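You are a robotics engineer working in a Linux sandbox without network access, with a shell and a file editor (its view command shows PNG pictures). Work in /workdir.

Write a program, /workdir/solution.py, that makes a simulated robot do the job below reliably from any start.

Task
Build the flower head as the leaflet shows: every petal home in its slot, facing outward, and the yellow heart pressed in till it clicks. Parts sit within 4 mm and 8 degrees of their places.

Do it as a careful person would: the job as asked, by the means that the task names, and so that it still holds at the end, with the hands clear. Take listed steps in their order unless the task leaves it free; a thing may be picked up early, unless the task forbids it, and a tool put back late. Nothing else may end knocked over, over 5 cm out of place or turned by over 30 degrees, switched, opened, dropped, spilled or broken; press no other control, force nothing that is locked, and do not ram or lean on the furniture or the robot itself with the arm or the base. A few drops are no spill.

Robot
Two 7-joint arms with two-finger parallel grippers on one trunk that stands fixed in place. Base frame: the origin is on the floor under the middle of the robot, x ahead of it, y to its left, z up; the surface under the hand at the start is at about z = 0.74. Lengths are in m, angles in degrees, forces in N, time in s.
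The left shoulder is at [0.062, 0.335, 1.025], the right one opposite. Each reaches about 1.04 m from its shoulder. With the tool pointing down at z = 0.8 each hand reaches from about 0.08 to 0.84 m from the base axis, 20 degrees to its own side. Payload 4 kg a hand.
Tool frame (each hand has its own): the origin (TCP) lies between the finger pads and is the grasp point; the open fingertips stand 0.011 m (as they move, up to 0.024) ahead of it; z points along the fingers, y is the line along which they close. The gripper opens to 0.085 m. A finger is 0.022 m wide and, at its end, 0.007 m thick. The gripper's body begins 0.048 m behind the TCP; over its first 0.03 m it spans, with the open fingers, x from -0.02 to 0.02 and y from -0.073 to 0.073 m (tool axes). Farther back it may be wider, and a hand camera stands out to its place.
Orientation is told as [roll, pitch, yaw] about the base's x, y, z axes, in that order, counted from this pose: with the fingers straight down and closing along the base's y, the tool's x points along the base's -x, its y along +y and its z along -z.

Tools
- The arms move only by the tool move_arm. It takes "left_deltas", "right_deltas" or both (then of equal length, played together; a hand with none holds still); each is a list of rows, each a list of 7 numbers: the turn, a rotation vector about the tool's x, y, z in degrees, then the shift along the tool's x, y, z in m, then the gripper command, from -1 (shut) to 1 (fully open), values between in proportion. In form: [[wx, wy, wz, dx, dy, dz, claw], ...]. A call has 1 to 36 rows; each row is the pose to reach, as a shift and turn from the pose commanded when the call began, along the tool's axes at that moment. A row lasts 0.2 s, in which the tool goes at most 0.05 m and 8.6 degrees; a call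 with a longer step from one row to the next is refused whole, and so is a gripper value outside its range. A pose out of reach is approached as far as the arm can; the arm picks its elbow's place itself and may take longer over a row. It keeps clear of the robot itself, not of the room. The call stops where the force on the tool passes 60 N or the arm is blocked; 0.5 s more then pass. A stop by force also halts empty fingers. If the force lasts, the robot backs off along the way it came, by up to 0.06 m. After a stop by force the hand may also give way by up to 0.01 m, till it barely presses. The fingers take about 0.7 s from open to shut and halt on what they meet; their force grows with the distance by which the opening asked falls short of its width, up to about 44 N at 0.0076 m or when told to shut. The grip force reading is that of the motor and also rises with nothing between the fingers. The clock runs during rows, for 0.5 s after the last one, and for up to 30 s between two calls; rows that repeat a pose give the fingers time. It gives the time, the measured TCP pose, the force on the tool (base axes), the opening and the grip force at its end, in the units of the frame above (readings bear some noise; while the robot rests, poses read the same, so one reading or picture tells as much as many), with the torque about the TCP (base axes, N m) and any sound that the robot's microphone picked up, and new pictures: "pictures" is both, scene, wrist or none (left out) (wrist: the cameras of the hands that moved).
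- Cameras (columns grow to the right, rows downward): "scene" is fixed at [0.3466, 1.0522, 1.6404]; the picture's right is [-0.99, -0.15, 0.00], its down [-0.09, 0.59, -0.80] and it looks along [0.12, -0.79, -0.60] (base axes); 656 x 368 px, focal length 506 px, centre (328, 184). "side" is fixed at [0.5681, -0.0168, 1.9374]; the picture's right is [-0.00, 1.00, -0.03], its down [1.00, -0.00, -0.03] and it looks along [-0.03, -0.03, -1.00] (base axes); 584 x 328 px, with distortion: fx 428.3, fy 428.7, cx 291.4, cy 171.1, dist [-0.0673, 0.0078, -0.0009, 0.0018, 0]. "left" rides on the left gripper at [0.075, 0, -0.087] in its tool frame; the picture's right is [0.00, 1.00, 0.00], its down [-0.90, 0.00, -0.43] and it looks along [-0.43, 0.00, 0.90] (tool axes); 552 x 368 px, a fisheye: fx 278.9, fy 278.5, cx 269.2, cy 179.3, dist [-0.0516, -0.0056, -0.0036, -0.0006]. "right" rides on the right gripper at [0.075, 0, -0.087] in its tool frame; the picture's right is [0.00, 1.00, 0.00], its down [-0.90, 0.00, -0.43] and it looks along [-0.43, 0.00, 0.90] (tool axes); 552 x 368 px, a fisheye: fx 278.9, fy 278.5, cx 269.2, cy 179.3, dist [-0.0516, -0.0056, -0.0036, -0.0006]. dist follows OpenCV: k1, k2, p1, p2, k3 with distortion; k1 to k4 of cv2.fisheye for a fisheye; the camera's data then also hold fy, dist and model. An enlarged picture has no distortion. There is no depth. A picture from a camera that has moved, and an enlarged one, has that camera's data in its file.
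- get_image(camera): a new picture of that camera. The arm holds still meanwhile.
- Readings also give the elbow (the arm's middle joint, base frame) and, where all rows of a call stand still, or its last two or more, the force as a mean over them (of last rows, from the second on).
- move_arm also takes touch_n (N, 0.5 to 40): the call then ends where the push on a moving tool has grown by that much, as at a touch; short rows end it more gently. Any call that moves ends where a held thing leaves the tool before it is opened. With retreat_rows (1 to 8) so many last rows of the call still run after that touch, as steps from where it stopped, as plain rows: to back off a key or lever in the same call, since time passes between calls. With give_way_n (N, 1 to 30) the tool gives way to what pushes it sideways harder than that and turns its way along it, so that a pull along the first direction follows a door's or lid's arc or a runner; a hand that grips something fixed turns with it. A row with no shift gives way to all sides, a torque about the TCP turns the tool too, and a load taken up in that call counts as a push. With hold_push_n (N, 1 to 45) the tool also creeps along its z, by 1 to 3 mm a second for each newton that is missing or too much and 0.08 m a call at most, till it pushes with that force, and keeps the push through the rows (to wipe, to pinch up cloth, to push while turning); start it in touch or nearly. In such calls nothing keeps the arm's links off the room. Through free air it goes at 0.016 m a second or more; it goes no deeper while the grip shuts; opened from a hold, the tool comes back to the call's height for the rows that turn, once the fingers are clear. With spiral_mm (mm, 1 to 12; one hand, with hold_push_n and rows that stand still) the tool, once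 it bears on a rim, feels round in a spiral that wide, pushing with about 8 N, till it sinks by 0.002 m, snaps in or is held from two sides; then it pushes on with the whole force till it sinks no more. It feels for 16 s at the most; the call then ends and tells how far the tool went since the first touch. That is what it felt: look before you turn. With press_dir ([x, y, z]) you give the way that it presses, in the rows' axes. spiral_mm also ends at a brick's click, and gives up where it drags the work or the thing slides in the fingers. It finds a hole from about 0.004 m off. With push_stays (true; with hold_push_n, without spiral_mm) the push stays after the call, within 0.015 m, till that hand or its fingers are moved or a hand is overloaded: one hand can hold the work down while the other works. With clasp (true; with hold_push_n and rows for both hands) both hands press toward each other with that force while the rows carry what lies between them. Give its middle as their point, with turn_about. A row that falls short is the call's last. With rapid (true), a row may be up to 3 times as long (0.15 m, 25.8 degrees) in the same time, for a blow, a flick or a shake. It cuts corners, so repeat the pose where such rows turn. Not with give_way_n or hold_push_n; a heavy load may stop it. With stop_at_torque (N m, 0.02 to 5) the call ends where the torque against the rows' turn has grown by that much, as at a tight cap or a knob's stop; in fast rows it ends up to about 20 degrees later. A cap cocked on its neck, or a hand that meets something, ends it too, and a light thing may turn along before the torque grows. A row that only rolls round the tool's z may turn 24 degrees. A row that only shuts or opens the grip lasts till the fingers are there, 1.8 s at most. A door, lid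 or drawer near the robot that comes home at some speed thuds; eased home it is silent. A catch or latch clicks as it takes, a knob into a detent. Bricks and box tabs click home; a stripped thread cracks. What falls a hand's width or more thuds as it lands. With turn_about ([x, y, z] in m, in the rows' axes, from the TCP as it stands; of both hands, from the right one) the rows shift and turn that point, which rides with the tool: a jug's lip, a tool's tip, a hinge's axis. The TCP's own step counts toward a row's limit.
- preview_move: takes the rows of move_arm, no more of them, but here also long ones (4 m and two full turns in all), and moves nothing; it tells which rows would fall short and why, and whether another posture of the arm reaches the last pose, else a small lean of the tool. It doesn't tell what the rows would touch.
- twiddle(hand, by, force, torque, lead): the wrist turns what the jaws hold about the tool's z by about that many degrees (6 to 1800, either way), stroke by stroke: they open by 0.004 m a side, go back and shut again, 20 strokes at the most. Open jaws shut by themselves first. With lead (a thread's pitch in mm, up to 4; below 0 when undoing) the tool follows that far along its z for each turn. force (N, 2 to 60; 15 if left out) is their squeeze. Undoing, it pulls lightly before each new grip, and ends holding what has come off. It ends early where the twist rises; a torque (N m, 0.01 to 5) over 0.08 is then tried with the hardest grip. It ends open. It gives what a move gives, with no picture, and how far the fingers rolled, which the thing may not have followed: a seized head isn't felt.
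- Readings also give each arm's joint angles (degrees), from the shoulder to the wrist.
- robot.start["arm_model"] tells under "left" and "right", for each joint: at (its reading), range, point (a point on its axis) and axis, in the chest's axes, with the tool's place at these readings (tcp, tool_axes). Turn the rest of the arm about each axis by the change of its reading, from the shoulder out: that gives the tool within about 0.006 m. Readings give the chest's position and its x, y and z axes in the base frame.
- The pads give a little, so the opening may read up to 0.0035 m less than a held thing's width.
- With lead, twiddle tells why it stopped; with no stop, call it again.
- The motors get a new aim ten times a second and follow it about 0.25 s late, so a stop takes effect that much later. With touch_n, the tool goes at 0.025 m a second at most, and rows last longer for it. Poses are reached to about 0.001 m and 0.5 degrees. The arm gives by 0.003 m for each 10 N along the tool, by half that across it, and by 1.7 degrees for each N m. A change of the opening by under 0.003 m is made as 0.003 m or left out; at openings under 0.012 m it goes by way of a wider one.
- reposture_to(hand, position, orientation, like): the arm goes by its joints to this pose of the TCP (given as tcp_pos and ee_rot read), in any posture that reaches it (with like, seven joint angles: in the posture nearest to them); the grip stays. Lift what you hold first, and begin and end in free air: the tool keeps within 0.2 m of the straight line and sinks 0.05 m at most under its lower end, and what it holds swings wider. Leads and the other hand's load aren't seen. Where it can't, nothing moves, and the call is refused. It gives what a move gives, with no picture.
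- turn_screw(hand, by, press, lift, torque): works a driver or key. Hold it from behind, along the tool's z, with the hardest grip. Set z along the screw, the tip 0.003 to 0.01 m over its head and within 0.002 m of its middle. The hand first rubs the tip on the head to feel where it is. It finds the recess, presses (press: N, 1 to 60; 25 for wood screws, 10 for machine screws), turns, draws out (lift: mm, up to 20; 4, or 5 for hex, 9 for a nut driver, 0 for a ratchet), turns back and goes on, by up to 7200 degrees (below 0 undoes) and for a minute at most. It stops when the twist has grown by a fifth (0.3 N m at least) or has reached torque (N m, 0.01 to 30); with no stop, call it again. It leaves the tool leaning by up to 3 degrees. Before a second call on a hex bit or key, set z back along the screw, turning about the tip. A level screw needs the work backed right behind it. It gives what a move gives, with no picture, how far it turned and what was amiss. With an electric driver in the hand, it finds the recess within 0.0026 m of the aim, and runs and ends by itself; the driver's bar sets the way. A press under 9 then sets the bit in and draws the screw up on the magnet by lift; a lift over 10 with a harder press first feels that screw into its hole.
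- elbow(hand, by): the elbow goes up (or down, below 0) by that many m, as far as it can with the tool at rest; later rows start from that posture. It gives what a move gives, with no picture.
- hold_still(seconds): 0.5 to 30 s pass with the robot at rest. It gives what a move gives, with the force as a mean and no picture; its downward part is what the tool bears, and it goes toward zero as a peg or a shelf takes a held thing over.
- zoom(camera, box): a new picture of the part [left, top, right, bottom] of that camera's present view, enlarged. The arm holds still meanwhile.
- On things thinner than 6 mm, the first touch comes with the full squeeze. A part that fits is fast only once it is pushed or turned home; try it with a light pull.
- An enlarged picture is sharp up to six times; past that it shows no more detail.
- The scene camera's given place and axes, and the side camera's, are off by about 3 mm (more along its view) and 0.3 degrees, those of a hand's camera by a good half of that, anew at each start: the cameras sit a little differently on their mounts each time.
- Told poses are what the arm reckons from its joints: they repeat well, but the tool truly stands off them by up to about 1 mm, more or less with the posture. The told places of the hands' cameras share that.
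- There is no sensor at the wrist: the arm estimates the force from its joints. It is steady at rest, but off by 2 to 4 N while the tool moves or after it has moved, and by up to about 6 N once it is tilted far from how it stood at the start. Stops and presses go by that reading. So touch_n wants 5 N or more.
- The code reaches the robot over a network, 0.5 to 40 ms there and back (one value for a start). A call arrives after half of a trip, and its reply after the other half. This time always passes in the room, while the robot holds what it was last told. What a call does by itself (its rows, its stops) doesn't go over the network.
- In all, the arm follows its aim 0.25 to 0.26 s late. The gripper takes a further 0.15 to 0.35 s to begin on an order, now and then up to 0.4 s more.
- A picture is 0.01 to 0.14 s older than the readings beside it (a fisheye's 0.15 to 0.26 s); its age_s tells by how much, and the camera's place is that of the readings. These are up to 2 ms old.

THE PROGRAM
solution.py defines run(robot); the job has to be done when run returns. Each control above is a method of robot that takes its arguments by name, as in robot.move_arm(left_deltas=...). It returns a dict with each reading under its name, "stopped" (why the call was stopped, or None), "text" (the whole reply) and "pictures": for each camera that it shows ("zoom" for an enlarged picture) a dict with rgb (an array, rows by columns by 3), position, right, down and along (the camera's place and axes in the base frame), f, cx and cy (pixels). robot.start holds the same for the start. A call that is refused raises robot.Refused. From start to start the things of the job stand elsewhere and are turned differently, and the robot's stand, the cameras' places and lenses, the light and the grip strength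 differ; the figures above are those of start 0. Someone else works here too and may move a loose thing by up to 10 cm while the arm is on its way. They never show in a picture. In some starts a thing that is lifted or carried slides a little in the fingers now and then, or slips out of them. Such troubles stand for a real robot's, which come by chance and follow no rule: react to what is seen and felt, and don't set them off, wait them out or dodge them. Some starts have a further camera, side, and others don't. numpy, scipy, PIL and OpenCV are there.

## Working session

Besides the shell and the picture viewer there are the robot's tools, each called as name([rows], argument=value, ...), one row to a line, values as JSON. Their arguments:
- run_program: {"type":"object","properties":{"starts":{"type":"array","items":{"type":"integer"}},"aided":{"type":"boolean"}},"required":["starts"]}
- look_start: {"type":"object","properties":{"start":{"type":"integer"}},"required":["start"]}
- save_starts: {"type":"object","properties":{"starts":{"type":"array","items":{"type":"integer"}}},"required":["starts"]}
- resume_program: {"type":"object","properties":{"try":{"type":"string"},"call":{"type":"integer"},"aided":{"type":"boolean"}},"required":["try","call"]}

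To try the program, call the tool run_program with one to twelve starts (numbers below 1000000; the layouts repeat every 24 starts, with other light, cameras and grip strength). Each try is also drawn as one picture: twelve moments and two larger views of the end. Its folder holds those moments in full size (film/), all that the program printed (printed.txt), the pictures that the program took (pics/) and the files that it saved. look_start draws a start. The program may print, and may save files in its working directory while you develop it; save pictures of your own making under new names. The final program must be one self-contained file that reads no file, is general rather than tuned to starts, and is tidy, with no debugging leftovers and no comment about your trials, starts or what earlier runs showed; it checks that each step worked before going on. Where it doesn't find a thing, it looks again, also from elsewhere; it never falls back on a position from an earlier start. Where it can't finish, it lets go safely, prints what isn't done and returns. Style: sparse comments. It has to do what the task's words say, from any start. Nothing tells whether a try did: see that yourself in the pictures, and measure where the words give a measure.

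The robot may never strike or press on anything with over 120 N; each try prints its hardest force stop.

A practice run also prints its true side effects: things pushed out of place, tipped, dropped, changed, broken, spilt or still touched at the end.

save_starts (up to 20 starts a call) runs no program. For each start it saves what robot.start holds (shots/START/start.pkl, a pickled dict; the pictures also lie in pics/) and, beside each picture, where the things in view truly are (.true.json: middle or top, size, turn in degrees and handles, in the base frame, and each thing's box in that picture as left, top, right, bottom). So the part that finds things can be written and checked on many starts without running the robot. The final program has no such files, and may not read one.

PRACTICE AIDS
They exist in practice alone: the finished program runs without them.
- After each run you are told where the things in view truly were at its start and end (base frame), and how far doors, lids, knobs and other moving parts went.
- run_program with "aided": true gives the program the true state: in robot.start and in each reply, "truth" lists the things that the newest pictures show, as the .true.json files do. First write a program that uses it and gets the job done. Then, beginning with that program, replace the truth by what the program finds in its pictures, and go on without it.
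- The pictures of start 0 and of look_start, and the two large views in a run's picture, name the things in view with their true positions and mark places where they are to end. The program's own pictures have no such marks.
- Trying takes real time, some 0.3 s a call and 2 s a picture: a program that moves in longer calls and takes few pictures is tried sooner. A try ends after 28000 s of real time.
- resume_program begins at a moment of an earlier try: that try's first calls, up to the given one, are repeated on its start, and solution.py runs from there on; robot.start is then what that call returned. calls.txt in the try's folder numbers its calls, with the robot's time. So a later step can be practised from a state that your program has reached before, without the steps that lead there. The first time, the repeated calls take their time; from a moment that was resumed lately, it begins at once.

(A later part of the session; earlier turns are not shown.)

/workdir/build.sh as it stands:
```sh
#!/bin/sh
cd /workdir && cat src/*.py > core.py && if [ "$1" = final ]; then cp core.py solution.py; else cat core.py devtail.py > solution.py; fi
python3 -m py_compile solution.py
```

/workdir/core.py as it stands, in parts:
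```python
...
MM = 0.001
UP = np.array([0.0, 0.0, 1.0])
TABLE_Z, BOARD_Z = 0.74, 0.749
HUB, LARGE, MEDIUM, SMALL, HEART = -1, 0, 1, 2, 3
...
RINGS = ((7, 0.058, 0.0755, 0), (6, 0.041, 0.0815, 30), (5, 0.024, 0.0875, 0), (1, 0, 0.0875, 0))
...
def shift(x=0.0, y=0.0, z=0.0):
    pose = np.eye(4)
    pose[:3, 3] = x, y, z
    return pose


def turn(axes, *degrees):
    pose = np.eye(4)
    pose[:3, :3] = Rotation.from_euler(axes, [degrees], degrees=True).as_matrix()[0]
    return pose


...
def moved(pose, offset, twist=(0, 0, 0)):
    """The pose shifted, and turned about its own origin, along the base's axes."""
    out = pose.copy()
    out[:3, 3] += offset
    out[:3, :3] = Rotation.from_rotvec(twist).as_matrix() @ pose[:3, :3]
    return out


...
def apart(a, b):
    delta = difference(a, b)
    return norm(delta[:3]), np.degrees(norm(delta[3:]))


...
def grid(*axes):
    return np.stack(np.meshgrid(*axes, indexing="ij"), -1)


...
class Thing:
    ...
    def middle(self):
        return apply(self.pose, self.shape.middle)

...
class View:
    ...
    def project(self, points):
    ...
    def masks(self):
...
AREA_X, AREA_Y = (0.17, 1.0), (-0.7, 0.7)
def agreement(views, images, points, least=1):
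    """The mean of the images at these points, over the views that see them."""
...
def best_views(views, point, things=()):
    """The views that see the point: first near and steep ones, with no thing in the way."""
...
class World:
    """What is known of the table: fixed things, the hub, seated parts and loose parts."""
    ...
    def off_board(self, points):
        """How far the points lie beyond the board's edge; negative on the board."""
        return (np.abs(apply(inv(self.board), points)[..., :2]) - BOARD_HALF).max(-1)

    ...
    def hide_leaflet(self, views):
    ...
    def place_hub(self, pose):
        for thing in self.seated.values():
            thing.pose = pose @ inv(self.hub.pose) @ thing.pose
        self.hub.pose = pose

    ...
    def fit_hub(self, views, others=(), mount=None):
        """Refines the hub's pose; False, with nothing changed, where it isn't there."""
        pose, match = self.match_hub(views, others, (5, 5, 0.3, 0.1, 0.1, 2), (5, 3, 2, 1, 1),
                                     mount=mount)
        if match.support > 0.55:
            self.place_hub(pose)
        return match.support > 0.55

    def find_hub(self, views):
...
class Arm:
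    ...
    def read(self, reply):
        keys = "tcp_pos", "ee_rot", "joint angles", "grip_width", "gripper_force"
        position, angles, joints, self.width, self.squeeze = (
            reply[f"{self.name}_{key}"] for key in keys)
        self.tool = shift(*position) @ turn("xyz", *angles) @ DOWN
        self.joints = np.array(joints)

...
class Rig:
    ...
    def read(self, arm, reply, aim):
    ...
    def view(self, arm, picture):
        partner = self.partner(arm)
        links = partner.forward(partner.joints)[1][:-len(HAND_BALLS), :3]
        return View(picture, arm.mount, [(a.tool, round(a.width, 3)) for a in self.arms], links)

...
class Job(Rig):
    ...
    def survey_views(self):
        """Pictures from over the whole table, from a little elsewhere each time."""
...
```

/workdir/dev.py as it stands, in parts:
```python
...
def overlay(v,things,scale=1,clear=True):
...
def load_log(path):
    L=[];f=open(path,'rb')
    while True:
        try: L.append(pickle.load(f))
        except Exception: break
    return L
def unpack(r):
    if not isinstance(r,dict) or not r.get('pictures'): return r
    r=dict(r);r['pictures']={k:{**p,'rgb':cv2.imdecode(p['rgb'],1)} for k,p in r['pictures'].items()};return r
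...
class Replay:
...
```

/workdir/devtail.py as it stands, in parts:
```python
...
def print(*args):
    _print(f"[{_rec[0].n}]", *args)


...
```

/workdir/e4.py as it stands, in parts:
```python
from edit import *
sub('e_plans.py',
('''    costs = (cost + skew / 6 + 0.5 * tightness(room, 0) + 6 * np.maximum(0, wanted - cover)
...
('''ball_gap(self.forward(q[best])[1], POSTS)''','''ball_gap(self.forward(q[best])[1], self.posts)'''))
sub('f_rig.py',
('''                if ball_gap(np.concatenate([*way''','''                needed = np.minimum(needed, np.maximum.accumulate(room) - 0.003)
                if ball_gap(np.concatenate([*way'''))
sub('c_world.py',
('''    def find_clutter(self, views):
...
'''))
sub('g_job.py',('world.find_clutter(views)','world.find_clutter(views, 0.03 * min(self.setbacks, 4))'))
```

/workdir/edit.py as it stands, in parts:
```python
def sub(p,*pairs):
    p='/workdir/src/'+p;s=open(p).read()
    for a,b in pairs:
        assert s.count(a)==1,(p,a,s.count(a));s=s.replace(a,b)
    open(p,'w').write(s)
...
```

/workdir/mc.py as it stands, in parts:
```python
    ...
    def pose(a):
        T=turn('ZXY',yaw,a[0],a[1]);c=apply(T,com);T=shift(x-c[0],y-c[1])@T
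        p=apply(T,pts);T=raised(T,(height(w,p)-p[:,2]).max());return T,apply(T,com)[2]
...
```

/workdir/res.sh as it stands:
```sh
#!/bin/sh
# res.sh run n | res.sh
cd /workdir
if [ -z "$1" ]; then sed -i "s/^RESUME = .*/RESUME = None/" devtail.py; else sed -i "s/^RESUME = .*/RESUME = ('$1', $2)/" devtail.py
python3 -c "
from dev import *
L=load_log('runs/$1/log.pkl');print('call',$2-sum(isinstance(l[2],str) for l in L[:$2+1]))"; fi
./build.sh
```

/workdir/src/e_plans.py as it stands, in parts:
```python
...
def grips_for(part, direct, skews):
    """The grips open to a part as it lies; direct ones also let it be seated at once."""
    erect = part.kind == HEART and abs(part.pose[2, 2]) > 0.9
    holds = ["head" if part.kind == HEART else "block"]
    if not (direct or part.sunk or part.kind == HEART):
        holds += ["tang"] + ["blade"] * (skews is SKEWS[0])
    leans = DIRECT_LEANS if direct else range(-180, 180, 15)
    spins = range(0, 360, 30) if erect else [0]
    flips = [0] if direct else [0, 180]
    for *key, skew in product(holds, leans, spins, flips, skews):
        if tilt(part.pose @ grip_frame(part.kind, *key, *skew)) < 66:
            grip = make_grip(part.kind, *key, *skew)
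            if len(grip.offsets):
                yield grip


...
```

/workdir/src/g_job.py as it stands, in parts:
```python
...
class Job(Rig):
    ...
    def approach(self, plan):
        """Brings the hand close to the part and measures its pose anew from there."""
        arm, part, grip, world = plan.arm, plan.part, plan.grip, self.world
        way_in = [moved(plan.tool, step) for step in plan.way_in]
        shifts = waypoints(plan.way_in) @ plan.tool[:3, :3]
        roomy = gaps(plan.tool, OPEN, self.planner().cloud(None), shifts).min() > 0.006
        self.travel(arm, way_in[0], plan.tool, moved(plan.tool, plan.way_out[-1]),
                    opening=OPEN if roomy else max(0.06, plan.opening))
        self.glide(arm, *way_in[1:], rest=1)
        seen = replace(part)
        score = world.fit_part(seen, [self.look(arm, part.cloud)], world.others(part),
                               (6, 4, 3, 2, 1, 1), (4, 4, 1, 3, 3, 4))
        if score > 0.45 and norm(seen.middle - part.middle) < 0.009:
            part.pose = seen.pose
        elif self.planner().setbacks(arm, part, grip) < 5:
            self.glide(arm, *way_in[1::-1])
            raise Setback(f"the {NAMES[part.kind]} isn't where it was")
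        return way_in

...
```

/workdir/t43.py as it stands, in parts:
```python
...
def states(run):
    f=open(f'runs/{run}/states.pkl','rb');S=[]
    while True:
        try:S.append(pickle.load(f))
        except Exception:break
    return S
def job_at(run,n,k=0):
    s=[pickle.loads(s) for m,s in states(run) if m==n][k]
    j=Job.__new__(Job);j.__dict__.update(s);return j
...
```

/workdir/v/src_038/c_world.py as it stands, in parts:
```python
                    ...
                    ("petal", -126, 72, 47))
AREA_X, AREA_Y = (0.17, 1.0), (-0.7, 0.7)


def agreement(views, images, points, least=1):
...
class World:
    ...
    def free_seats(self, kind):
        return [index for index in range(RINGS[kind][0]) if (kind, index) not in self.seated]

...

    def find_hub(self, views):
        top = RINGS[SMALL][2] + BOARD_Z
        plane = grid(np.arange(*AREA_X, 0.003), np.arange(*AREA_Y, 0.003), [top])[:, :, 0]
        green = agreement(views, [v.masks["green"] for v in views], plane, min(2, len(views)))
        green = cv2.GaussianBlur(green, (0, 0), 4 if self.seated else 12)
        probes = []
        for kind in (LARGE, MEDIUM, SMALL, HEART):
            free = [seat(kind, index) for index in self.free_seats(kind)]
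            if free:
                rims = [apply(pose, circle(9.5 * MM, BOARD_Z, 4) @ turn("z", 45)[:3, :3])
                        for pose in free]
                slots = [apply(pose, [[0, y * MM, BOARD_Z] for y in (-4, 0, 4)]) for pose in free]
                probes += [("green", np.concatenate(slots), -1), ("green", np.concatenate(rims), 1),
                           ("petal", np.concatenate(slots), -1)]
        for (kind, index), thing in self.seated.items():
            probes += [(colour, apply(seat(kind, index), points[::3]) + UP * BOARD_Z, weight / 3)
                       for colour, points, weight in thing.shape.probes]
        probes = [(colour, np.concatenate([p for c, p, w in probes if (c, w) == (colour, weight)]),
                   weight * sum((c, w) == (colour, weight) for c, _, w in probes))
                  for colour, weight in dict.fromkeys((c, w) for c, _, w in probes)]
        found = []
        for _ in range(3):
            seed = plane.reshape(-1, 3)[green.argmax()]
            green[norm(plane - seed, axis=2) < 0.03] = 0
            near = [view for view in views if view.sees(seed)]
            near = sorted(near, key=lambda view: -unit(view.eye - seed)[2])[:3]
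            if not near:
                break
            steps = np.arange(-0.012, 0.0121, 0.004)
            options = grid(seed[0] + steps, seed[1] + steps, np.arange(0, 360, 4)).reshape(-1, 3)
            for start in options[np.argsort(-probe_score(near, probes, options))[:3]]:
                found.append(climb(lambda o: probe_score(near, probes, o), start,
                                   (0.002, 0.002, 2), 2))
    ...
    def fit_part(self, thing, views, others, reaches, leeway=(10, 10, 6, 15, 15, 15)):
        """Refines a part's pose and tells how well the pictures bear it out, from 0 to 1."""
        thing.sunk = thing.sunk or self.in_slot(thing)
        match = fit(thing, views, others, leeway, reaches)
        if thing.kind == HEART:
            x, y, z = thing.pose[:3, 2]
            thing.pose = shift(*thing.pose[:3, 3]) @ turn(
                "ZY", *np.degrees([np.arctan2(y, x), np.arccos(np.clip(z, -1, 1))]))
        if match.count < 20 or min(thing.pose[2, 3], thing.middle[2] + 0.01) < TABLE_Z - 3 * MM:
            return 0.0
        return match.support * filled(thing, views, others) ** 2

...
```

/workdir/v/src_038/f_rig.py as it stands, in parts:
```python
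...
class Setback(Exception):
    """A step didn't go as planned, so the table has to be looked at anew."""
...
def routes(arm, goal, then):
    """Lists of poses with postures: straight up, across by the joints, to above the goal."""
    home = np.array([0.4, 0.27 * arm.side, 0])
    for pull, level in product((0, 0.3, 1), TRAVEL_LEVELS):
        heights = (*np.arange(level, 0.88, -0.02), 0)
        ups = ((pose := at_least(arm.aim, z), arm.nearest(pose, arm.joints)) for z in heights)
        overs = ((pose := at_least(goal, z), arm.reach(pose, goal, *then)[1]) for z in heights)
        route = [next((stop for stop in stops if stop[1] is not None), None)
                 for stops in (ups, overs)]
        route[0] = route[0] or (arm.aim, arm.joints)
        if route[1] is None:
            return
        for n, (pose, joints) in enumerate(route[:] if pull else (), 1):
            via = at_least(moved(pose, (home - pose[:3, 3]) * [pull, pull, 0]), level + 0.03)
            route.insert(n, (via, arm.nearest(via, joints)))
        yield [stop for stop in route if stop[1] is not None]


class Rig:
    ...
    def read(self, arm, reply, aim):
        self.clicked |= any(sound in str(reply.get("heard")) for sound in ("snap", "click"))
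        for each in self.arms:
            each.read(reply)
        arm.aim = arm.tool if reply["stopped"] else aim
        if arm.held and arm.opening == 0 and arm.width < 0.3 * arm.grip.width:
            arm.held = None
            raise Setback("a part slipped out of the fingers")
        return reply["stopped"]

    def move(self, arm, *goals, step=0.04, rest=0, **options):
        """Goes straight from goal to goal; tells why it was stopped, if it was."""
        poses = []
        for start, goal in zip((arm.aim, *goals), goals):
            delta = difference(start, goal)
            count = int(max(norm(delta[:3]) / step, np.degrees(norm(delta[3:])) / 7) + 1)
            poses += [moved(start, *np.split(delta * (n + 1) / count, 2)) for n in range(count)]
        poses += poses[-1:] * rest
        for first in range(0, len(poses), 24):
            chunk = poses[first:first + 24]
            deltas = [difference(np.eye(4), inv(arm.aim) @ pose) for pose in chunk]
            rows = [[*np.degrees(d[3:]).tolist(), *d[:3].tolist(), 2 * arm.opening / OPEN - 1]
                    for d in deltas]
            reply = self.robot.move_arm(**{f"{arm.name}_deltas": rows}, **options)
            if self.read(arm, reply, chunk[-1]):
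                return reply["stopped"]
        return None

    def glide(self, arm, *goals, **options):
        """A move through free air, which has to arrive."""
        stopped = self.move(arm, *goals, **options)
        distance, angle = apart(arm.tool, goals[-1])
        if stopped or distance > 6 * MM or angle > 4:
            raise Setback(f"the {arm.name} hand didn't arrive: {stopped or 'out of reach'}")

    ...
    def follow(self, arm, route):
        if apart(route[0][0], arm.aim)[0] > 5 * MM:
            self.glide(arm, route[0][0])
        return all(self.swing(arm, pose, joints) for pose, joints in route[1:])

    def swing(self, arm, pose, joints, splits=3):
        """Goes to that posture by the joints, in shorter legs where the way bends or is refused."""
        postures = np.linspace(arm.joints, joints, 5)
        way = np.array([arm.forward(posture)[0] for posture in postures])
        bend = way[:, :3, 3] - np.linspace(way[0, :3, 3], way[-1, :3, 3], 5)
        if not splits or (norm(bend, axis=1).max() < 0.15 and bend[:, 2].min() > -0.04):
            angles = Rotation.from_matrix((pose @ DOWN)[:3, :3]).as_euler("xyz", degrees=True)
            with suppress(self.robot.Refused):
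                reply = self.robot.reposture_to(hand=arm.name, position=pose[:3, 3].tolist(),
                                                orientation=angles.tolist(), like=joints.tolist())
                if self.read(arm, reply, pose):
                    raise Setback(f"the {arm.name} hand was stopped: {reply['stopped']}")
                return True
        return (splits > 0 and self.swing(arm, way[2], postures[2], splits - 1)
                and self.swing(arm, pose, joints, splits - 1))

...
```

```bash
cd /workdir && cat > t49.py <<'E'
from t43 import *
def survey_views_at(run,n):
    j=job_at(run,n);r=Replay(run);r.n=n;j.robot=r
    for arm in j.arms: arm.lens['rgb']=np.zeros((368,552,3),np.uint8)
    return j,j.survey_views()
if __name__=='__main__':
    j,views=survey_views_at('040_start23',49)
    w=j.world;w.hide_leaflet(views)
    print(len(views),w.hub.pose[:3,3],Rotation.from_matrix(w.hub.pose[:3,:3]).as_euler('ZYX',degrees=True))
    _m=World.match_hub
    def m(s,*a,**k):
        p,mm=_m(s,*a,**k);print('  match',s.hub.pose[:3,3],Rotation.from_matrix(s.hub.pose[:3,:3]).as_euler('ZYX',degrees=True)[0].round(1),'->',p[:3,3],Rotation.from_matrix(p[:3,:3]).as_euler('ZYX',degrees=True)[0].round(1),mm);return p,mm
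    World.match_hub=m
    print(w.find_hub(views))
    b=Rotation.from_matrix(w.hub.pose[:3,:3]).as_euler('ZYX',degrees=True)[0]
    w.place_hub(shift(0.545,0.081,BOARD_Z)@turn('z',b-9))
    bv=best_views(views,w.hub.middle)
    print(w.fit_hub(bv))
    ims=[]
    for v in bv[:4]:
        im=overlay(v,w.things,2,False);c=(v.project(w.hub.middle)*2).astype(int);ims.append(cv2.getRectSubPix(im,(420,420),tuple(map(float,c))))
    cv2.imwrite('v/a.png',np.hstack(ims))
E
python3 t49.py
```

```text
12 [0.567 0.072 0.748] [-179.494   -0.079    0.103]
  match [ 0.892 -0.438  0.749] 42.0 -> [ 0.891 -0.44   0.749] 42.2 Match(support=np.float64(0.17199999999999993), count=np.float64(50.00000000000001))
  match [ 0.892 -0.438  0.749] 42.0 -> [ 0.891 -0.44   0.749] 42.2 Match(support=np.float64(0.17199999999999993), count=np.float64(50.00000000000001))
  match [ 0.892 -0.438  0.749] -147.0 -> [ 0.892 -0.439  0.749] -147.1 Match(support=np.float64(0.09629629629629628), count=np.float64(54.00000000000001))
False
  match [0.545 0.081 0.749] 171.5 -> [0.545 0.081 0.749] 170.8 Match(support=np.float64(0.8997275204359666), count=np.float64(367.0))
True
```

```bash
cd /workdir && cat edit.py t27.py | head -70; nproc; free -g
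```

```text
def sub(p,*pairs):
    p='/workdir/src/'+p;s=open(p).read()
    for a,b in pairs:
        assert s.count(a)==1,(p,a,s.count(a));s=s.replace(a,b)
    open(p,'w').write(s)
def between(p,a,b,new):
    p='/workdir/src/'+p;s=open(p).read()
    assert s.count(a)==1,(a,s.count(a));i=s.index(a);j=s.index(b,i) if b else len(s)
    open(p,'w').write(s[:i]+new+s[j:])
from diag import *
for run in sys.argv[1:]:
    S=load_log(f'runs/{run}/states.pkl')
    for n,d in S:
        d=pickle.loads(d)
        if not d['stale'] or any(a.held for a in d['arms']): continue
        R,J=start(run,n) if n else (R:=Replay(run),Job(R))
        if os.environ.get("FIRST") and n: continue
        if run<"024": J.fingers=lambda arm,o:(setattr(arm,'opening',float(o)),J.move(arm,arm.aim))
        U=[]
        J.follow_up=lambda u:U.extend(u)
        try: J.survey()
        except BaseException as e: print(run,n,'ERR',repr(e));continue
        c=Counter(t.kind for t in J.world.things)
        print(run,n,[c[k] for k in range(4)],'missing',J.world.missing(),'unexpl',[(tuple(int(x*1000) for x in p),k) for p,k in U][:4],flush=True)
2
               total        used        free      shared  buff/cache   available
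Mem:               3           0           1           0           2           3
Swap:              0           0           0
```

```bash
cd /workdir && cat > t50.py <<'E'
# dump survey views (with seated petals) for offline hub tests
from t49 import *
import re
out=[]
for run in sorted(glob.glob('runs/03[4-9]_*'))+['runs/040_start23']:
    run=run[5:]
    try: S=states(run)
    except Exception: continue
    for n,s in S:
        try: st=pickle.loads(s)
        except Exception as e: print(run,'unpickle',e);break
        if st['stale'] and st['world'].seated and not any(a.held for a in st['arms']):
            print(run,n,len(st['world'].seated))
E
python3 t50.py
```

```text
034_start51 449 12
034_start58 578 16
034_start58 679 17
034_start58 722 17
034_start58 763 17
034_start58 805 17
035_start58 707 18
035_start80 657 17
036_start17 656 15
036_start17 824 17
036_start17 875 17
036_start78 692 18
036_start78 735 18
036_start78 776 18
036_start78 818 18
038_start102 260 6
038_start20 446 12
038_start20 687 18
038_start21 479 12
038_start21 547 12
038_start21 622 12
038_start21 670 12
038_start21 745 12
038_start21 817 12
038_start21 889 12
038_start23 738 18
038_start23 869 18
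039_start21 28 12
040_start23 6 18
040_start23 49 18
040_start23 90 18
040_start23 132 18
040_start23 173 18
040_start23 215 18
040_start23 255 18
040_start23 297 18
```

```bash
cd /workdir && cat > t50.py <<'E'
# offline test of finding a moved hub with petals seated
from t43 import *
CASES=[('034_start51',449),('034_start58',578),('034_start58',722),('035_start58',707),('035_start80',657),('036_start17',656),('036_start17',875),('036_start78',692),('038_start102',260),('038_start20',446),('038_start20',687),('038_start21',479),('038_start21',745),('038_start23',738),('039_start21',28),('040_start23',49),('040_start23',132),('040_start23',215)]
def views_at(run,n):
    j=job_at(run,n);L=load_log(f'runs/{run}/log.pkl');views=[];A={a.name:a for a in j.arms}
    for name,kw,r in L[n+1:]:
        if isinstance(r,str): continue
        if name=='zoom' or len(views)==12: break
        if name=='get_image': views.append(j.view(A[kw['camera']],unpack(r)['pictures'][kw['camera']]))
        else:
            for a in j.arms:a.read(r)
    return j,views
if __name__=='__main__':
  for run,n in CASES:
    j,views=views_at(run,n);w=j.world;w.hide_leaflet(views)
    if run[:3]=='040': w.place_hub(shift(0.545,0.081,BOARD_Z)@turn('z',170.8))
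    ok=w.fit_hub(best_views(views,w.hub.middle));true=w.hub.pose
    w.place_hub(moved(true,(0.03,0.04,0),0.3*UP));t=time.process_time()
    r=w.find_hub(views);d=apart(true,w.hub.pose)
    print(run,n,len(w.seated),len(views),ok,'found',r,round(d[0]*1000,1),round(d[1],1),round(time.process_time()-t,1),flush=True)
E
python3 t50.py
```

```text
034_start51 449 12 12 True found True 0.7 0.1 4.3
034_start58 578 16 12 True found True 0.4 0.1 2.9
034_start58 722 17 12 True found False 50.0 17.2 3.4
035_start58 707 18 12 True found False 50.0 17.2 3.8
035_start80 657 17 12 True found False 50.0 17.2 4.0
036_start17 656 15 11 True found True 0.1 0.0 3.8
036_start17 875 17 12 True found False 50.0 17.2 3.9
036_start78 692 18 12 True found False 50.0 17.2 4.2
038_start102 260 6 12 True found True 0.5 0.0 2.4
038_start20 446 12 12 True found True 0.4 0.1 3.8
038_start20 687 18 12 True found False 50.0 17.2 3.5
038_start21 479 12 12 True found True 0.6 0.1 3.8
038_start21 745 12 12 True found True 0.1 0.1 3.5
038_start23 738 18 12 True found False 50.0 17.2 4.1
039_start21 28 12 12 True found True 0.2 0.1 3.5
040_start23 49 18 12 True found False 50.0 17.2 3.5
040_start23 132 18 12 True found False 50.0 17.2 4.1
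040_start23 215 18 12 True found False 50.0 17.2 4.6
```

```bash
cd /workdir && cat > t51.py <<'E'
from t50 import *
for run,n in CASES:
    j,views=views_at(run,n);w=j.world;w.hide_leaflet(views)
    if run[:3]=='040': w.place_hub(shift(0.545,0.081,BOARD_Z)@turn('z',170.8))
    ok=w.fit_hub(best_views(views,w.hub.middle));true=w.hub.pose
    out=[]
    for top,sig in ((RINGS[SMALL][2]+BOARD_Z,20),(0.85,20),(0.865,20),(0.865,14),(0.88,14)):
        plane = grid(np.arange(*AREA_X, 0.003), np.arange(*AREA_Y, 0.003), [top])[:, :, 0]
        f=agreement(views,[v.masks['petal']|v.masks['green'] for v in views],plane,2)
        f=cv2.GaussianBlur(f,(0,0),sig)*(w.off_board(plane)<0)
        out.append(((plane.reshape(-1,3)[f.argmax()]-true[:3,3])[:2]*1000).round())
    print(run,n,len(w.seated),*out,flush=True)
print(RINGS)
E
python3 t51.py
```

```text
034_start51 449 12 [-9. 11.] [-9.  5.] [-9.  2.] [-30.  26.] [-30.   8.]
034_start58 578 16 [10.  7.] [7. 4.] [4. 1.] [43. 10.] [37.  7.]
034_start58 722 17 [10. -5.] [ 7. -5.] [ 4. -2.] [ 40. -11.] [ 31. -11.]
035_start58 707 18 [6. 8.] [3. 5.] [0. 2.] [39. 14.] [30.  8.]
035_start80 657 17 [-4.  1.] [-1. -2.] [-1. -2.] [-37.  -5.] [-25.  -2.]
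036_start17 656 15 [ 9. -5.] [ 6. -5.] [ 3. -2.] [ 33. -14.] [24.  4.]
036_start17 875 17 [  5. -15.] [ 2. -9.] [-1. -6.] [ 17. -27.] [ 11. -12.]
036_start78 692 18 [3. 7.] [3. 4.] [0. 1.] [27. 13.] [12.  7.]
038_start102 260 6 [-22.   6.] [-22.   3.] [-25.  -3.] [-25. -42.] [-25. -57.]
038_start20 446 12 [-1. -2.] [-1. -8.] [  2. -11.] [ 35. -26.] [-16. -50.]
038_start20 687 18 [-5.  5.] [-5. -1.] [-2. -4.] [-29. -13.] [-11.  -7.]
038_start21 479 12 [-12.  15.] [-12.   9.] [-12.   3.] [-36.  27.] [-33.   9.]
038_start21 745 12 [-9.  9.] [-12.   6.] [-12.  -0.] [-33.  27.] [-36.   6.]
038_start23 738 18 [8. 5.] [5. 5.] [2. 2.] [35. 14.] [26. 11.]
039_start21 28 12 [-9.  9.] [-9.  6.] [-9. -0.] [-33.  24.] [-36.   6.]
040_start23 49 18 [ 9. -4.] [ 6. -1.] [ 3. -1.] [36. -4.] [24. -4.]
040_start23 132 18 [9. 2.] [6. 2.] [3. 2.] [36.  5.] [24.  5.]
040_start23 215 18 [9. 5.] [6. 5.] [3. 2.] [36.  8.] [24.  5.]
((7, 0.058, 0.0755, 0), (6, 0.041, 0.0815, 30), (5, 0.024, 0.0875, 0), (1, 0, 0.0875, 0))
```

```bash
cd /workdir && python3 - <<'E'
from edit import *
sub('c_world.py',
('''    def find_hub(self, views):
        top = RINGS[SMALL][2] + BOARD_Z
        plane = grid(np.arange(*AREA_X, 0.003), np.arange(*AREA_Y, 0.003), [top])[:, :, 0]
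        green = agreement(views, [v.masks["green"] for v in views], plane, min(2, len(views)))
        green = cv2.GaussianBlur(green, (0, 0), 4 if self.seated else 12)
        probes = []
''','''    def hub_seeds(self, views):
        """Likely places of the hub: by its green or, once petals hide that, by their middle."""
        top, blur = RINGS[SMALL][2] + BOARD_Z, 4 if self.seated else 12
        masks = [view.masks["green"] for view in views]
        if not self.free_seats(MEDIUM):
            top, blur = top + 0.03, 20
            masks = [view.masks["green"] | view.masks["petal"] for view in views]
        plane = grid(np.arange(*AREA_X, 0.003), np.arange(*AREA_Y, 0.003), [top])[:, :, 0]
        field = cv2.GaussianBlur(agreement(views, masks, plane, min(2, len(views))), (0, 0), blur)
        field *= self.off_board(plane) < 0.02
        for _ in range(3):
            seed = plane.reshape(-1, 3)[field.argmax()]
            field[norm(plane - seed, axis=2) < 0.03] = 0
            yield seed

    def find_hub(self, views):
        probes = []
'''),
('''        for _ in range(3):
            seed = plane.reshape(-1, 3)[green.argmax()]
            green[norm(plane - seed, axis=2) < 0.03] = 0
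''','''        for seed in self.hub_seeds(views):
'''),
('''        if thing.kind == HEART:
            x, y, z = thing.pose[:3, 2]
            thing.pose = shift(*thing.pose[:3, 3]) @ turn(
                "ZY", *np.degrees([np.arctan2(y, x), np.arccos(np.clip(z, -1, 1))]))
''','''        x, y, z = thing.pose[:3, 2]
        if thing.kind == HEART and abs(z) < ERECT:
            thing.pose = shift(*thing.pose[:3, 3]) @ turn(
                "ZY", *np.degrees([np.arctan2(y, x), np.arccos(z)]))
'''),
('''AREA_X, AREA_Y = (0.17, 1.0), (-0.7, 0.7)
''','''AREA_X, AREA_Y = (0.17, 1.0), (-0.7, 0.7)
ERECT = 0.9  # least upward or downward part of the axis of a heart that counts as standing
'''))
sub('e_plans.py',('abs(part.pose[2, 2]) > 0.9\n','abs(part.pose[2, 2]) >= ERECT\n'))
sub('g_job.py',('''        if score > 0.45 and norm(seen.middle - part.middle) < 0.009:
''','''        turned = apart(seen.pose, part.pose)[1]
        if score > 0.45 and norm(seen.middle - part.middle) < 0.009 and turned < 25:
'''))
sub('f_rig.py',('''        arm.aim = arm.tool if reply["stopped"] else aim
''','''        stopped = reply["stopped"] or ("out of reach" if "out of reach" in reply["text"] else None)
        arm.aim = arm.tool if stopped else aim
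'''),('''        return reply["stopped"]

    def move''','''        return stopped

    def move'''),
('''            if self.read(arm, reply, chunk[-1]):
                return reply["stopped"]
''','''            if stopped := self.read(arm, reply, chunk[-1]):
                return stopped
'''),
('''{stopped or 'out of reach'}''','''{stopped or 'it fell short'}'''),
('''                if self.read(arm, reply, pose):
                    raise Setback(f"the {arm.name} hand was stopped: {reply['stopped']}")
''','''                if stopped := self.read(arm, reply, pose):
                    raise Setback(f"the {arm.name} hand was stopped: {stopped}")
'''),
('''        route[0] = route[0] or (arm.aim, arm.joints)
''','''        if route[0] is None or apart(route[0][0], arm.aim)[0] < 5 * MM:
            route[0] = arm.aim, arm.joints
'''),
('''        if apart(route[0][0], arm.aim)[0] > 5 * MM:
            self.glide(arm, route[0][0])
        return all(self.swing(arm, pose, joints) for pose, joints in route[1:])
''','''        """False where the arm doesn't take the postures that the route was checked for."""
        (lifted, posture), *stops = route
        if lifted is not arm.aim:
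            self.glide(arm, lifted)
        return (np.abs(arm.joints - posture).max() < 60
                and all(self.swing(arm, pose, joints) for pose, joints in stops))
'''))
E
python3 t50.py; awk 'length>100' src/*.py
```

```text
034_start51 449 12 12 True found True 0.7 0.1 3.9
034_start58 578 16 12 True found True 0.4 0.1 4.7
034_start58 722 17 12 True found True 0.4 0.1 4.8
035_start58 707 18 12 True found True 0.5 0.1 4.6
035_start80 657 17 12 True found True 1.1 0.1 4.0
036_start17 656 15 11 True found True 0.1 0.0 4.0
036_start17 875 17 12 True found True 0.1 0.0 4.9
036_start78 692 18 12 True found True 0.2 0.1 4.4
038_start102 260 6 12 True found True 0.5 0.0 2.4
038_start20 446 12 12 True found True 0.4 0.1 3.5
038_start20 687 18 12 True found True 0.2 0.0 4.9
038_start21 479 12 12 True found True 0.6 0.1 3.9
038_start21 745 12 12 True found True 0.1 0.1 3.7
038_start23 738 18 12 True found True 0.4 0.1 5.0
039_start21 28 12 12 True found True 0.2 0.1 3.7
040_start23 49 18 12 True found True 0.0 0.0 4.9
040_start23 132 18 12 True found True 0.0 0.0 4.6
040_start23 215 18 12 True found True 0.0 0.0 5.2
```

```bash
cd /workdir && ./res.sh 038_start23 779
```

```text
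call 779
```

resume_program(try="038_start23", call=779)

```text
start 23: the program ran to its end; ended at 1760 s after 72 calls; force stops 0; side effects: none; picture: runs/041_start23/film.png
truly, at the start (base frame, m): flower hub middle [0.571, 0.072, 0.792], turned -90.0 degrees; large flower petal middle [0.413, 0.564, 0.744], turned 34.0 degrees; large flower petal middle [0.552, 0.453, 0.774], turned -90.0 degrees; large flower petal middle [0.665, 0.453, 0.774], turned -90.0 degrees; large flower petal middle [0.438, 0.359, 0.774], turned -90.0 degrees; large flower petal middle [0.551, 0.359, 0.774], turned -90.0 degrees; large flower petal middle [0.664, 0.359, 0.774], turned -90.0 degrees; large flower petal middle [0.791, 0.393, 0.744], turned 118.0 degrees; medium flower petal middle [0.576, -0.139, 0.783], turned -90.0 degrees; medium flower petal middle [0.576, -0.228, 0.783], turned -90.0 degrees; medium flower petal middle [0.576, -0.317, 0.783], turned -90.0 degrees; medium flower petal middle [0.676, -0.139, 0.783], turned -90.0 degrees; medium flower petal middle [0.676, -0.228, 0.783], turned -90.0 degrees; medium flower petal middle [0.676, -0.317, 0.783], turned -90.0 degrees; small flower petal middle [0.419, -0.177, 0.757], turned -88.0 degrees; small flower petal middle [0.427, 0.098, 0.751], turned 54.0 degrees
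truly, at the end (base frame, m): flower hub middle [0.567, 0.072, 0.792], turned -89.0 degrees; large flower petal middle [0.508, -0.005, 0.833], turned -128.0 degrees; large flower petal middle [0.47, 0.071, 0.833], turned -179.0 degrees; large flower petal middle [0.655, 0.03, 0.833], turned -25.0 degrees; large flower petal middle [0.654, 0.115, 0.833], turned 26.0 degrees; large flower petal middle [0.59, -0.023, 0.833], turned -77.0 degrees; large flower petal middle [0.588, 0.166, 0.833], turned 78.0 degrees; large flower petal middle [0.506, 0.147, 0.833], turned 129.0 degrees; medium flower petal middle [0.568, -0.002, 0.849], turned -89.0 degrees; medium flower petal middle [0.504, 0.034, 0.849], turned -149.0 degrees; medium flower petal middle [0.503, 0.108, 0.849], turned 151.0 degrees; medium flower petal middle [0.632, 0.036, 0.849], turned -29.0 degrees; medium flower petal middle [0.567, 0.145, 0.849], turned 91.0 degrees; medium flower petal middle [0.631, 0.109, 0.849], turned 31.0 degrees; small flower petal middle [0.521, 0.071, 0.861], turned -179.0 degrees; small flower petal middle [0.553, 0.115, 0.861], turned 109.0 degrees
[0] PICK left heart False head 120 0 60 [0.  0.  4.5] 5.6 False
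[29] laid
[29] PICK left heart False head 20 0 60 [ 0.   0.  -1.5] 3.1 True
[50] hover True 0.86 169.0 [ 0.7 -0.1  0.2 -0.1  0.1 -6. ]
[55] press 17 True
[55] in [ 0.6 -0.6 -0.1]
[70] The flower head is built.
cpu 21 calls 72 refused 1
```

```bash
cd /workdir && grep -n "" runs/036_start17/printed.txt | sed -n '60,100p' | cut -c1-200; ./res.sh 036_start17 747
```

```text
60:[656] Setback: the left hand didn't arrive: out of reach.
61:[693] unexplained [] missing []
62:[693] found {3: 1, 2: 3} [(3, [507.0, 248.0, 763.0], [-89.0, 0.0, 80.0]), (2, [446.0, -388.0, 757.0], [-179.0, 0.0, 65.0]), (2, [364.0, -71.0, 745.0], [65.0, -0.0, -91.0]), (2, [409.0, -262.0, 758.
63:[693] PICK right small petal False block 60 0 5 [9.  0.  7.5] 7.3 False
64:[721] laid
65:[721] PICK right small petal False block 10 0 52 [7.5 0.  3. ] 3.4 True
66:[738] hover True 0.9 115.0 [ 0.5  0.1  1.  -0.4  0.1 -0. ]
67:[743] in [0.3 0.1 0. ]
68:[747] PICK right small petal False blade 30 0 55 [0. 0. 3.] 16.8 False
69:[786] laid
70:[786] PICK right small petal False block 10 0 52 [7.5 0.  3. ] 3.7 True
71:[806] hover True 0.96 49.0 [ 1.8  0.  -0.5  0.1  0.1  0.1]
72:[811] in [-0.3 -0.8 -0.6]
73:[815] PICK right small petal False tip 0 0 0 [0. 0. 0.] 23.4 True
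74:[866] unexplained [array([ 840., -450.,  785.])] missing []
75:[866] found {3: 1, 2: 1} [(3, [507.0, 248.0, 763.0], [-89.0, 0.0, 79.0]), (2, [410.0, -255.0, 757.0], [-149.0, -1.0, 67.0])]
76:[866] PICK right small petal False tip 0 0 0 [0. 0. 0.] 25.6 True
77:[917] unexplained [] missing []
78:[917] found {3: 1, 2: 1} [(3, [508.0, 248.0, 763.0], [-89.0, 0.0, 80.0]), (2, [420.0, -240.0, 757.0], [-151.0, 1.0, 68.0])]
79:[917] PICK left small petal False block 75 0 7 [0.  0.  1.5] 4.6 False
80:[950] laid
81:[950] PICK left small petal False block 10 0 52 [7.5 0.  3. ] 3.3 True
82:[968] hover True 0.89 84.0 [ 6.5 -0.1 -2.6 -0.3  1.  -0.5]
83:[973] in [ 0.2  0.  -0.3]
84:[988] PICK left heart False head 75 0 5 [ 0.  0. -3.] 1.8 False
85:[1016] laid
86:[1016] PICK left heart False head 20 0 61 [ 0.   0.  -1.5] 2.0 True
87:[1033] hover True 0.97 167.0 [ 0.4 -0.   1.1  0.4 -0.7  5.2]
88:[1038] press 17 False
89:[1039] press 25 True
90:[1039] in [ 0.4 -0.5 -0.2]
91:[1054] The flower head is built.
92:cpu 273 calls 1056 refused 0
call 747
```

resume_program(try="036_start17", call=747)

```text
start 17: the program ran to its end; ended at 3029 s after 583 calls; force stops 0; side effects: none; picture: runs/042_start17/film.png
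truly, at the start (base frame, m): flower hub middle [0.565, -0.041, 0.792], turned 56.0 degrees; large flower petal middle [0.444, 0.407, 0.774], turned -90.0 degrees; large flower petal middle [0.557, 0.407, 0.774], turned -90.0 degrees; large flower petal middle [0.67, 0.407, 0.774], turned -90.0 degrees; large flower petal middle [0.445, 0.313, 0.774], turned -90.0 degrees; large flower petal middle [0.558, 0.313, 0.774], turned -90.0 degrees; large flower petal middle [0.671, 0.313, 0.774], turned -90.0 degrees; large flower petal middle [0.671, 0.219, 0.774], turned -90.0 degrees; medium flower petal middle [0.584, -0.185, 0.783], turned -90.0 degrees; medium flower petal middle [0.584, -0.274, 0.783], turned -90.0 degrees; medium flower petal middle [0.584, -0.363, 0.783], turned -90.0 degrees; medium flower petal middle [0.684, -0.184, 0.783], turned -90.0 degrees; medium flower petal middle [0.818, -0.226, 0.742], turned 11.0 degrees; medium flower petal middle [0.684, -0.362, 0.783], turned -90.0 degrees; small flower petal middle [0.497, -0.187, 0.79], turned -90.0 degrees; small flower petal middle [0.437, -0.121, 0.751], turned 43.0 degrees
truly, at the end (base frame, m): flower hub middle [0.562, -0.044, 0.792], turned 56.0 degrees; large flower petal middle [0.513, 0.04, 0.833], turned 120.0 degrees; large flower petal middle [0.492, -0.11, 0.833], turned -137.0 degrees; large flower petal middle [0.655, -0.015, 0.833], turned 17.0 degrees; large flower petal middle [0.597, 0.047, 0.833], turned 69.0 degrees; large flower petal middle [0.466, -0.03, 0.833], turned 172.0 degrees; large flower petal middle [0.57, -0.141, 0.833], turned -85.0 degrees; large flower petal middle [0.643, -0.098, 0.833], turned -34.0 degrees; medium flower petal middle [0.595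, -0.11, 0.849], turned -64.0 degrees; medium flower petal middle [0.521, -0.105, 0.849], turned -124.0 degrees; medium flower petal middle [0.489, -0.039, 0.849], turned 176.0 degrees; medium flower petal middle [0.53, 0.022, 0.849], turned 116.0 degrees; medium flower petal middle [0.604, 0.017, 0.849], turned 56.0 degrees; medium flower petal middle [0.636, -0.049, 0.849], turned -4.0 degrees; small flower petal middle [0.599, -0.015, 0.861], turned 38.0 degrees; small flower petal middle [0.55, -0.088, 0.861], turned -106.0 degrees
3.0], [-89.0, -0.0, 79.0]), (2, [661.0, 158.0, 753.0], [35.0, -1.0, -90.0]), (2, [409.0, -262.0, 757.0], [-138.0, -0.0, 67.0])]
[77] PICK left small petal False tip 0 0 25 [0. 0. 0.] 14.0 True
[128] unexplained [] missing []
[128] found {3: 1, 2: 2} [(3, [508.0, 248.0, 763.0], [-89.0, 0.0, 79.0]), (2, [409.0, -262.0, 758.0], [-138.0, -0.0, 68.0]), (2, [649.0, 169.0, 753.0], [-28.0, -1.0, -90.0])]
[128] PICK left small petal False blade -45 0 62 [0.  0.  4.5] 15.2 False
[157] Setback: the small petal isn't where it was laid.
[197] unexplained [array([ 775., -455.,  757.]), array([ 840., -475.,  785.])] missing []
[197] found {3: 1, 2: 2} [(3, [523.0, 262.0, 763.0], [-88.0, 0.0, 79.0]), (2, [409.0, -262.0, 758.0], [-138.0, -1.0, 68.0]), (2, [627.0, 317.0, 753.0], [-3.0, -0.0, -90.0])]
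[197] PICK left small petal False blade -45 0 62 [0.  0.  4.5] 15.4 False
[229] Setback: the small petal isn't where it was laid.
[269] unexplained [array([ 835., -445.,  785.])] missing []
[269] found {3: 1, 2: 2} [(3, [523.0, 263.0, 763.0], [-88.0, 0.0, 79.0]), (2, [409.0, -262.0, 758.0], [-138.0, 0.0, 68.0]), (2, [642.0, 425.0, 753.0], [-4.0, -0.0, -90.0])]
[269] PICK left small petal False blade -15 0 50 [0. 0. 3.] 15.8 False
[298] laid
[298] PICK right small petal False block 10 0 52 [7.5 0.  3. ] 4.0 True
[320] hover True 0.97 69.0 [ 0.3  0.   0.6 -0.   0.1 -0. ]
[325] in [ 0.6 -0.2 -0.5]
[329] PICK right small petal False tip 0 0 0 [0. 0. 0.] 23.8 True
[380] unexplained [] missing []
[380] found {3: 1, 2: 1} [(3, [523.0, 262.0, 763.0], [-88.0, 0.0, 79.0]), (2, [409.0, -257.0, 757.0], [-150.0, 0.0, 67.0])]
[380] PICK right small petal False tip 0 0 0 [0. 0. 0.] 26.3 True
[432] unexplained [] missing []
[432] found {3: 1, 2: 1} [(3, [524.0, 263.0, 763.0], [-88.0, 0.0, 79.0]), (2, [420.0, -241.0, 757.0], [-152.0, 1.0, 68.0])]
[432] PICK right small petal False block 75 0 7 [1.5 0.  1.5] 5.2 False
[464] laid
[464] PICK right small petal False block 10 0 52 [7.5 0.  3. ] 3.4 True
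[481] hover True 0.78 114.0 [ 1.3  0.1 -0.5 -0.2  0.1 -0.5]
[486] in [-0.1 -0.1 -1. ]
[501] PICK left heart False head 75 0 4 [0.  0.  4.5] 1.8 False
[529] laid
[529] PICK left heart False head 20 0 61 [ 0.   0.  -1.5] 2.0 True
[549] hover True 0.82 164.0 [-2.5 -0.9  1.4 -0.8  0.5  6.8]
[553] NOT IN [ 0.9  0.4 13.7]
[560] hover True 0.59 157.0 [ 1.3 -2.6  0.2 -3.  -0.5  1.2]
[565] press 17 False
[566] press 25 True
[566] in [ 1.  -0.1  0.2]
[581] The flower head is built.
cpu 205 calls 583 refused 4
```

```bash
cd /workdir && head -8 runs/042_start17/printed.txt | cut -c1-260; cat t46.py; cat t47.py; cat t48.py; cat pics.py
```

```text
[0] PICK right small petal False blade 30 0 55 [1.5 0.  4.5] 15.9 False
[35] Setback: the small petal isn't where it was laid.
[77] unexplained [] missing []
[77] found {3: 1, 2: 2} [(3, [508.0, 248.0, 763.0], [-89.0, -0.0, 79.0]), (2, [661.0, 158.0, 753.0], [35.0, -1.0, -90.0]), (2, [409.0, -262.0, 757.0], [-138.0, -0.0, 67.0])]
[77] PICK left small petal False tip 0 0 25 [0. 0. 0.] 14.0 True
[128] unexplained [] missing []
[128] found {3: 1, 2: 2} [(3, [508.0, 248.0, 763.0], [-89.0, 0.0, 79.0]), (2, [409.0, -262.0, 758.0], [-138.0, -0.0, 68.0]), (2, [649.0, 169.0, 753.0], [-28.0, -1.0, -90.0])]
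[128] PICK left small petal False blade -45 0 62 [0.  0.  4.5] 15.2 False
"""the release poses of staged parts"""
from t43 import *
run=sys.argv[1];a,b=map(int,sys.argv[2].split('-'))
eul=lambda T:Rotation.from_matrix(T[:3,:3]).as_euler('ZXY',degrees=True).round()
for n,s in states(run):
    if not a<=n<=b: continue
    j=Job.__new__(Job);j.__dict__.update(pickle.loads(s))
    for arm in j.arms:
        if arm.held:
            c,pose,rest=j.planner().best_spot(arm,arm.held,arm.grip,np.zeros(1))
            print(n,arm.held.kind,arm.grip.hold,arm.grip.lean,'was',(arm.held.pose[:3,3]*1000).round(),eul(arm.held.pose),'w',arm.width,'release',(pose[:3,3]*1000).round(),eul(pose),'tilt',round(tilt(pose@arm.grip.settled)),'gap',round(1000*(apply(pose,arm.held.shape.cloud)[:,2].min()-BOARD_Z),1),c)
"""basins of the resting attitudes"""
from dev import *
from scipy.spatial import ConvexHull
def com(kind,thick):
    s=SHAPES[kind];half=7-kind
    outline=table_of(BLADE_OUTLINES[kind]);
    blade=s.cloud[s.cloud[:,0]>0.0033];A=len(thin(blade,2.5*MM))*6.25*0.8
    V=np.array([6.2*12.8*19.9,5*2*half*15,A*thick]);C=np.array([[0,0,0.01],[0,0,-0.0075],s.middle])
    return V@C/V.sum()
def settle(P,up):
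    up=unit(np.array(up,float))
    for i in range(4000):
        v=P[(P@up).argmin()];g=-(v-(v@up)*up)
        up=unit(up-0.002*unit(g))
    return up
def eul(up):  # roll, pitch as in ZXY
    return round(np.degrees(np.arcsin(up[1]))),round(np.degrees(np.arctan2(-up[0],up[2])))
def upof(roll,pitch): return turn('XY',roll,pitch)[2,:3]
if __name__=='__main__':
  for kind in range(3):
    for thick in (0.2,0.45):
        c=com(kind,thick);P=SHAPES[kind].cloud;P=P[ConvexHull(P).vertices]-c
        print('kind',kind,'thick',thick,'com',(c*1000).round(1),'middle',(SHAPES[kind].middle*1000).round(1))
        R,Q=np.meshgrid(np.arange(0,90,10),np.arange(-180,180,15),indexing='ij')
        U=np.array([upof(r,q) for r,q in zip(R.ravel(),Q.ravel())])
        for i in range(3000):
            v=P[(U@P.T).argmin(1)];g=-(v-(v*U).sum(1)[:,None]*U);U=unit(U-0.003*unit(g))
        ends=[];lab=[]
        for u in U:
            k=next((i for i,e in enumerate(ends) if e@u>0.985),None)
            if k is None: ends.append(u);k=len(ends)-1
            lab.append(chr(65+k))
        print({chr(65+i):eul(e) for i,e in enumerate(ends)})
        print('     '+' '.join(f'{q:4d}' for q in Q[0]))
        for r,row in zip(R[:,0],np.reshape(lab,R.shape)): print(f'{r:4d} '+' '.join(f'{x:>4}' for x in row))
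"""plans for parts in odd attitudes"""
from t43 import *
eul=lambda T:Rotation.from_matrix(T[:3,:3]).as_euler('ZXY',degrees=True).round()
def show(j,part):
    t0=time.process_time();P=j.planner();p=P.staging_plan(part)
    if not p: print('   none',round(time.process_time()-t0));return
    c,pose,rest=P.best_spot(p.arm,part,p.grip,p.costs-np.where(np.isfinite(p.costs),p.costs,0))
    print('  ',p.arm.name,p.grip.hold,p.grip.lean,p.grip.skew,'tilt',round(tilt(p.tool)),p.offset[:3,3]/MM,'cost',round(p.cost,1),'release',eul(pose),'tilt',round(tilt(pose@p.grip.settled)),'gap',round(1000*(apply(pose,part.shape.cloud)[:,2].min()-BOARD_Z),1),'t',round(time.process_time()-t0))
if __name__=='__main__':
  for run,ns in (('038_start21',(519,590,661,714,786,859,959)),('038_start23',(779,807,911)),('036_start17',(747,)),('034_start58',(619,))):
    for n in ns:
        j=job_at(run,n,-1);w=j.world;due=next(k for k in range(4) if w.free_seats(k))
        for part in w.loose:
            if part.kind==due and not part.sunk and part.pose[2,:3]@turn('y',LYING_PITCH[due])[2,:3]<0.8:
                print(run,n,due,(part.pose[:3,3]*1000).round(),eul(part.pose));show(j,part)
"""pics.py run n,n,n [cols] [scale]"""
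from dev import *
L=load_log(f'runs/{sys.argv[1]}/log.pkl');ims=[]
for n in map(int,sys.argv[2].split(',')):
    im=list(unpack(L[n][2])['pictures'].values())[0]['rgb'][...,::-1].copy();cv2.putText(im,str(n),(4,20),0,.7,(255,255,255),2);ims.append(im)
mont(ims,int(sys.argv[3]) if len(sys.argv)>3 else 3,'v/a.png',float(sys.argv[4]) if len(sys.argv)>4 else 1)
```

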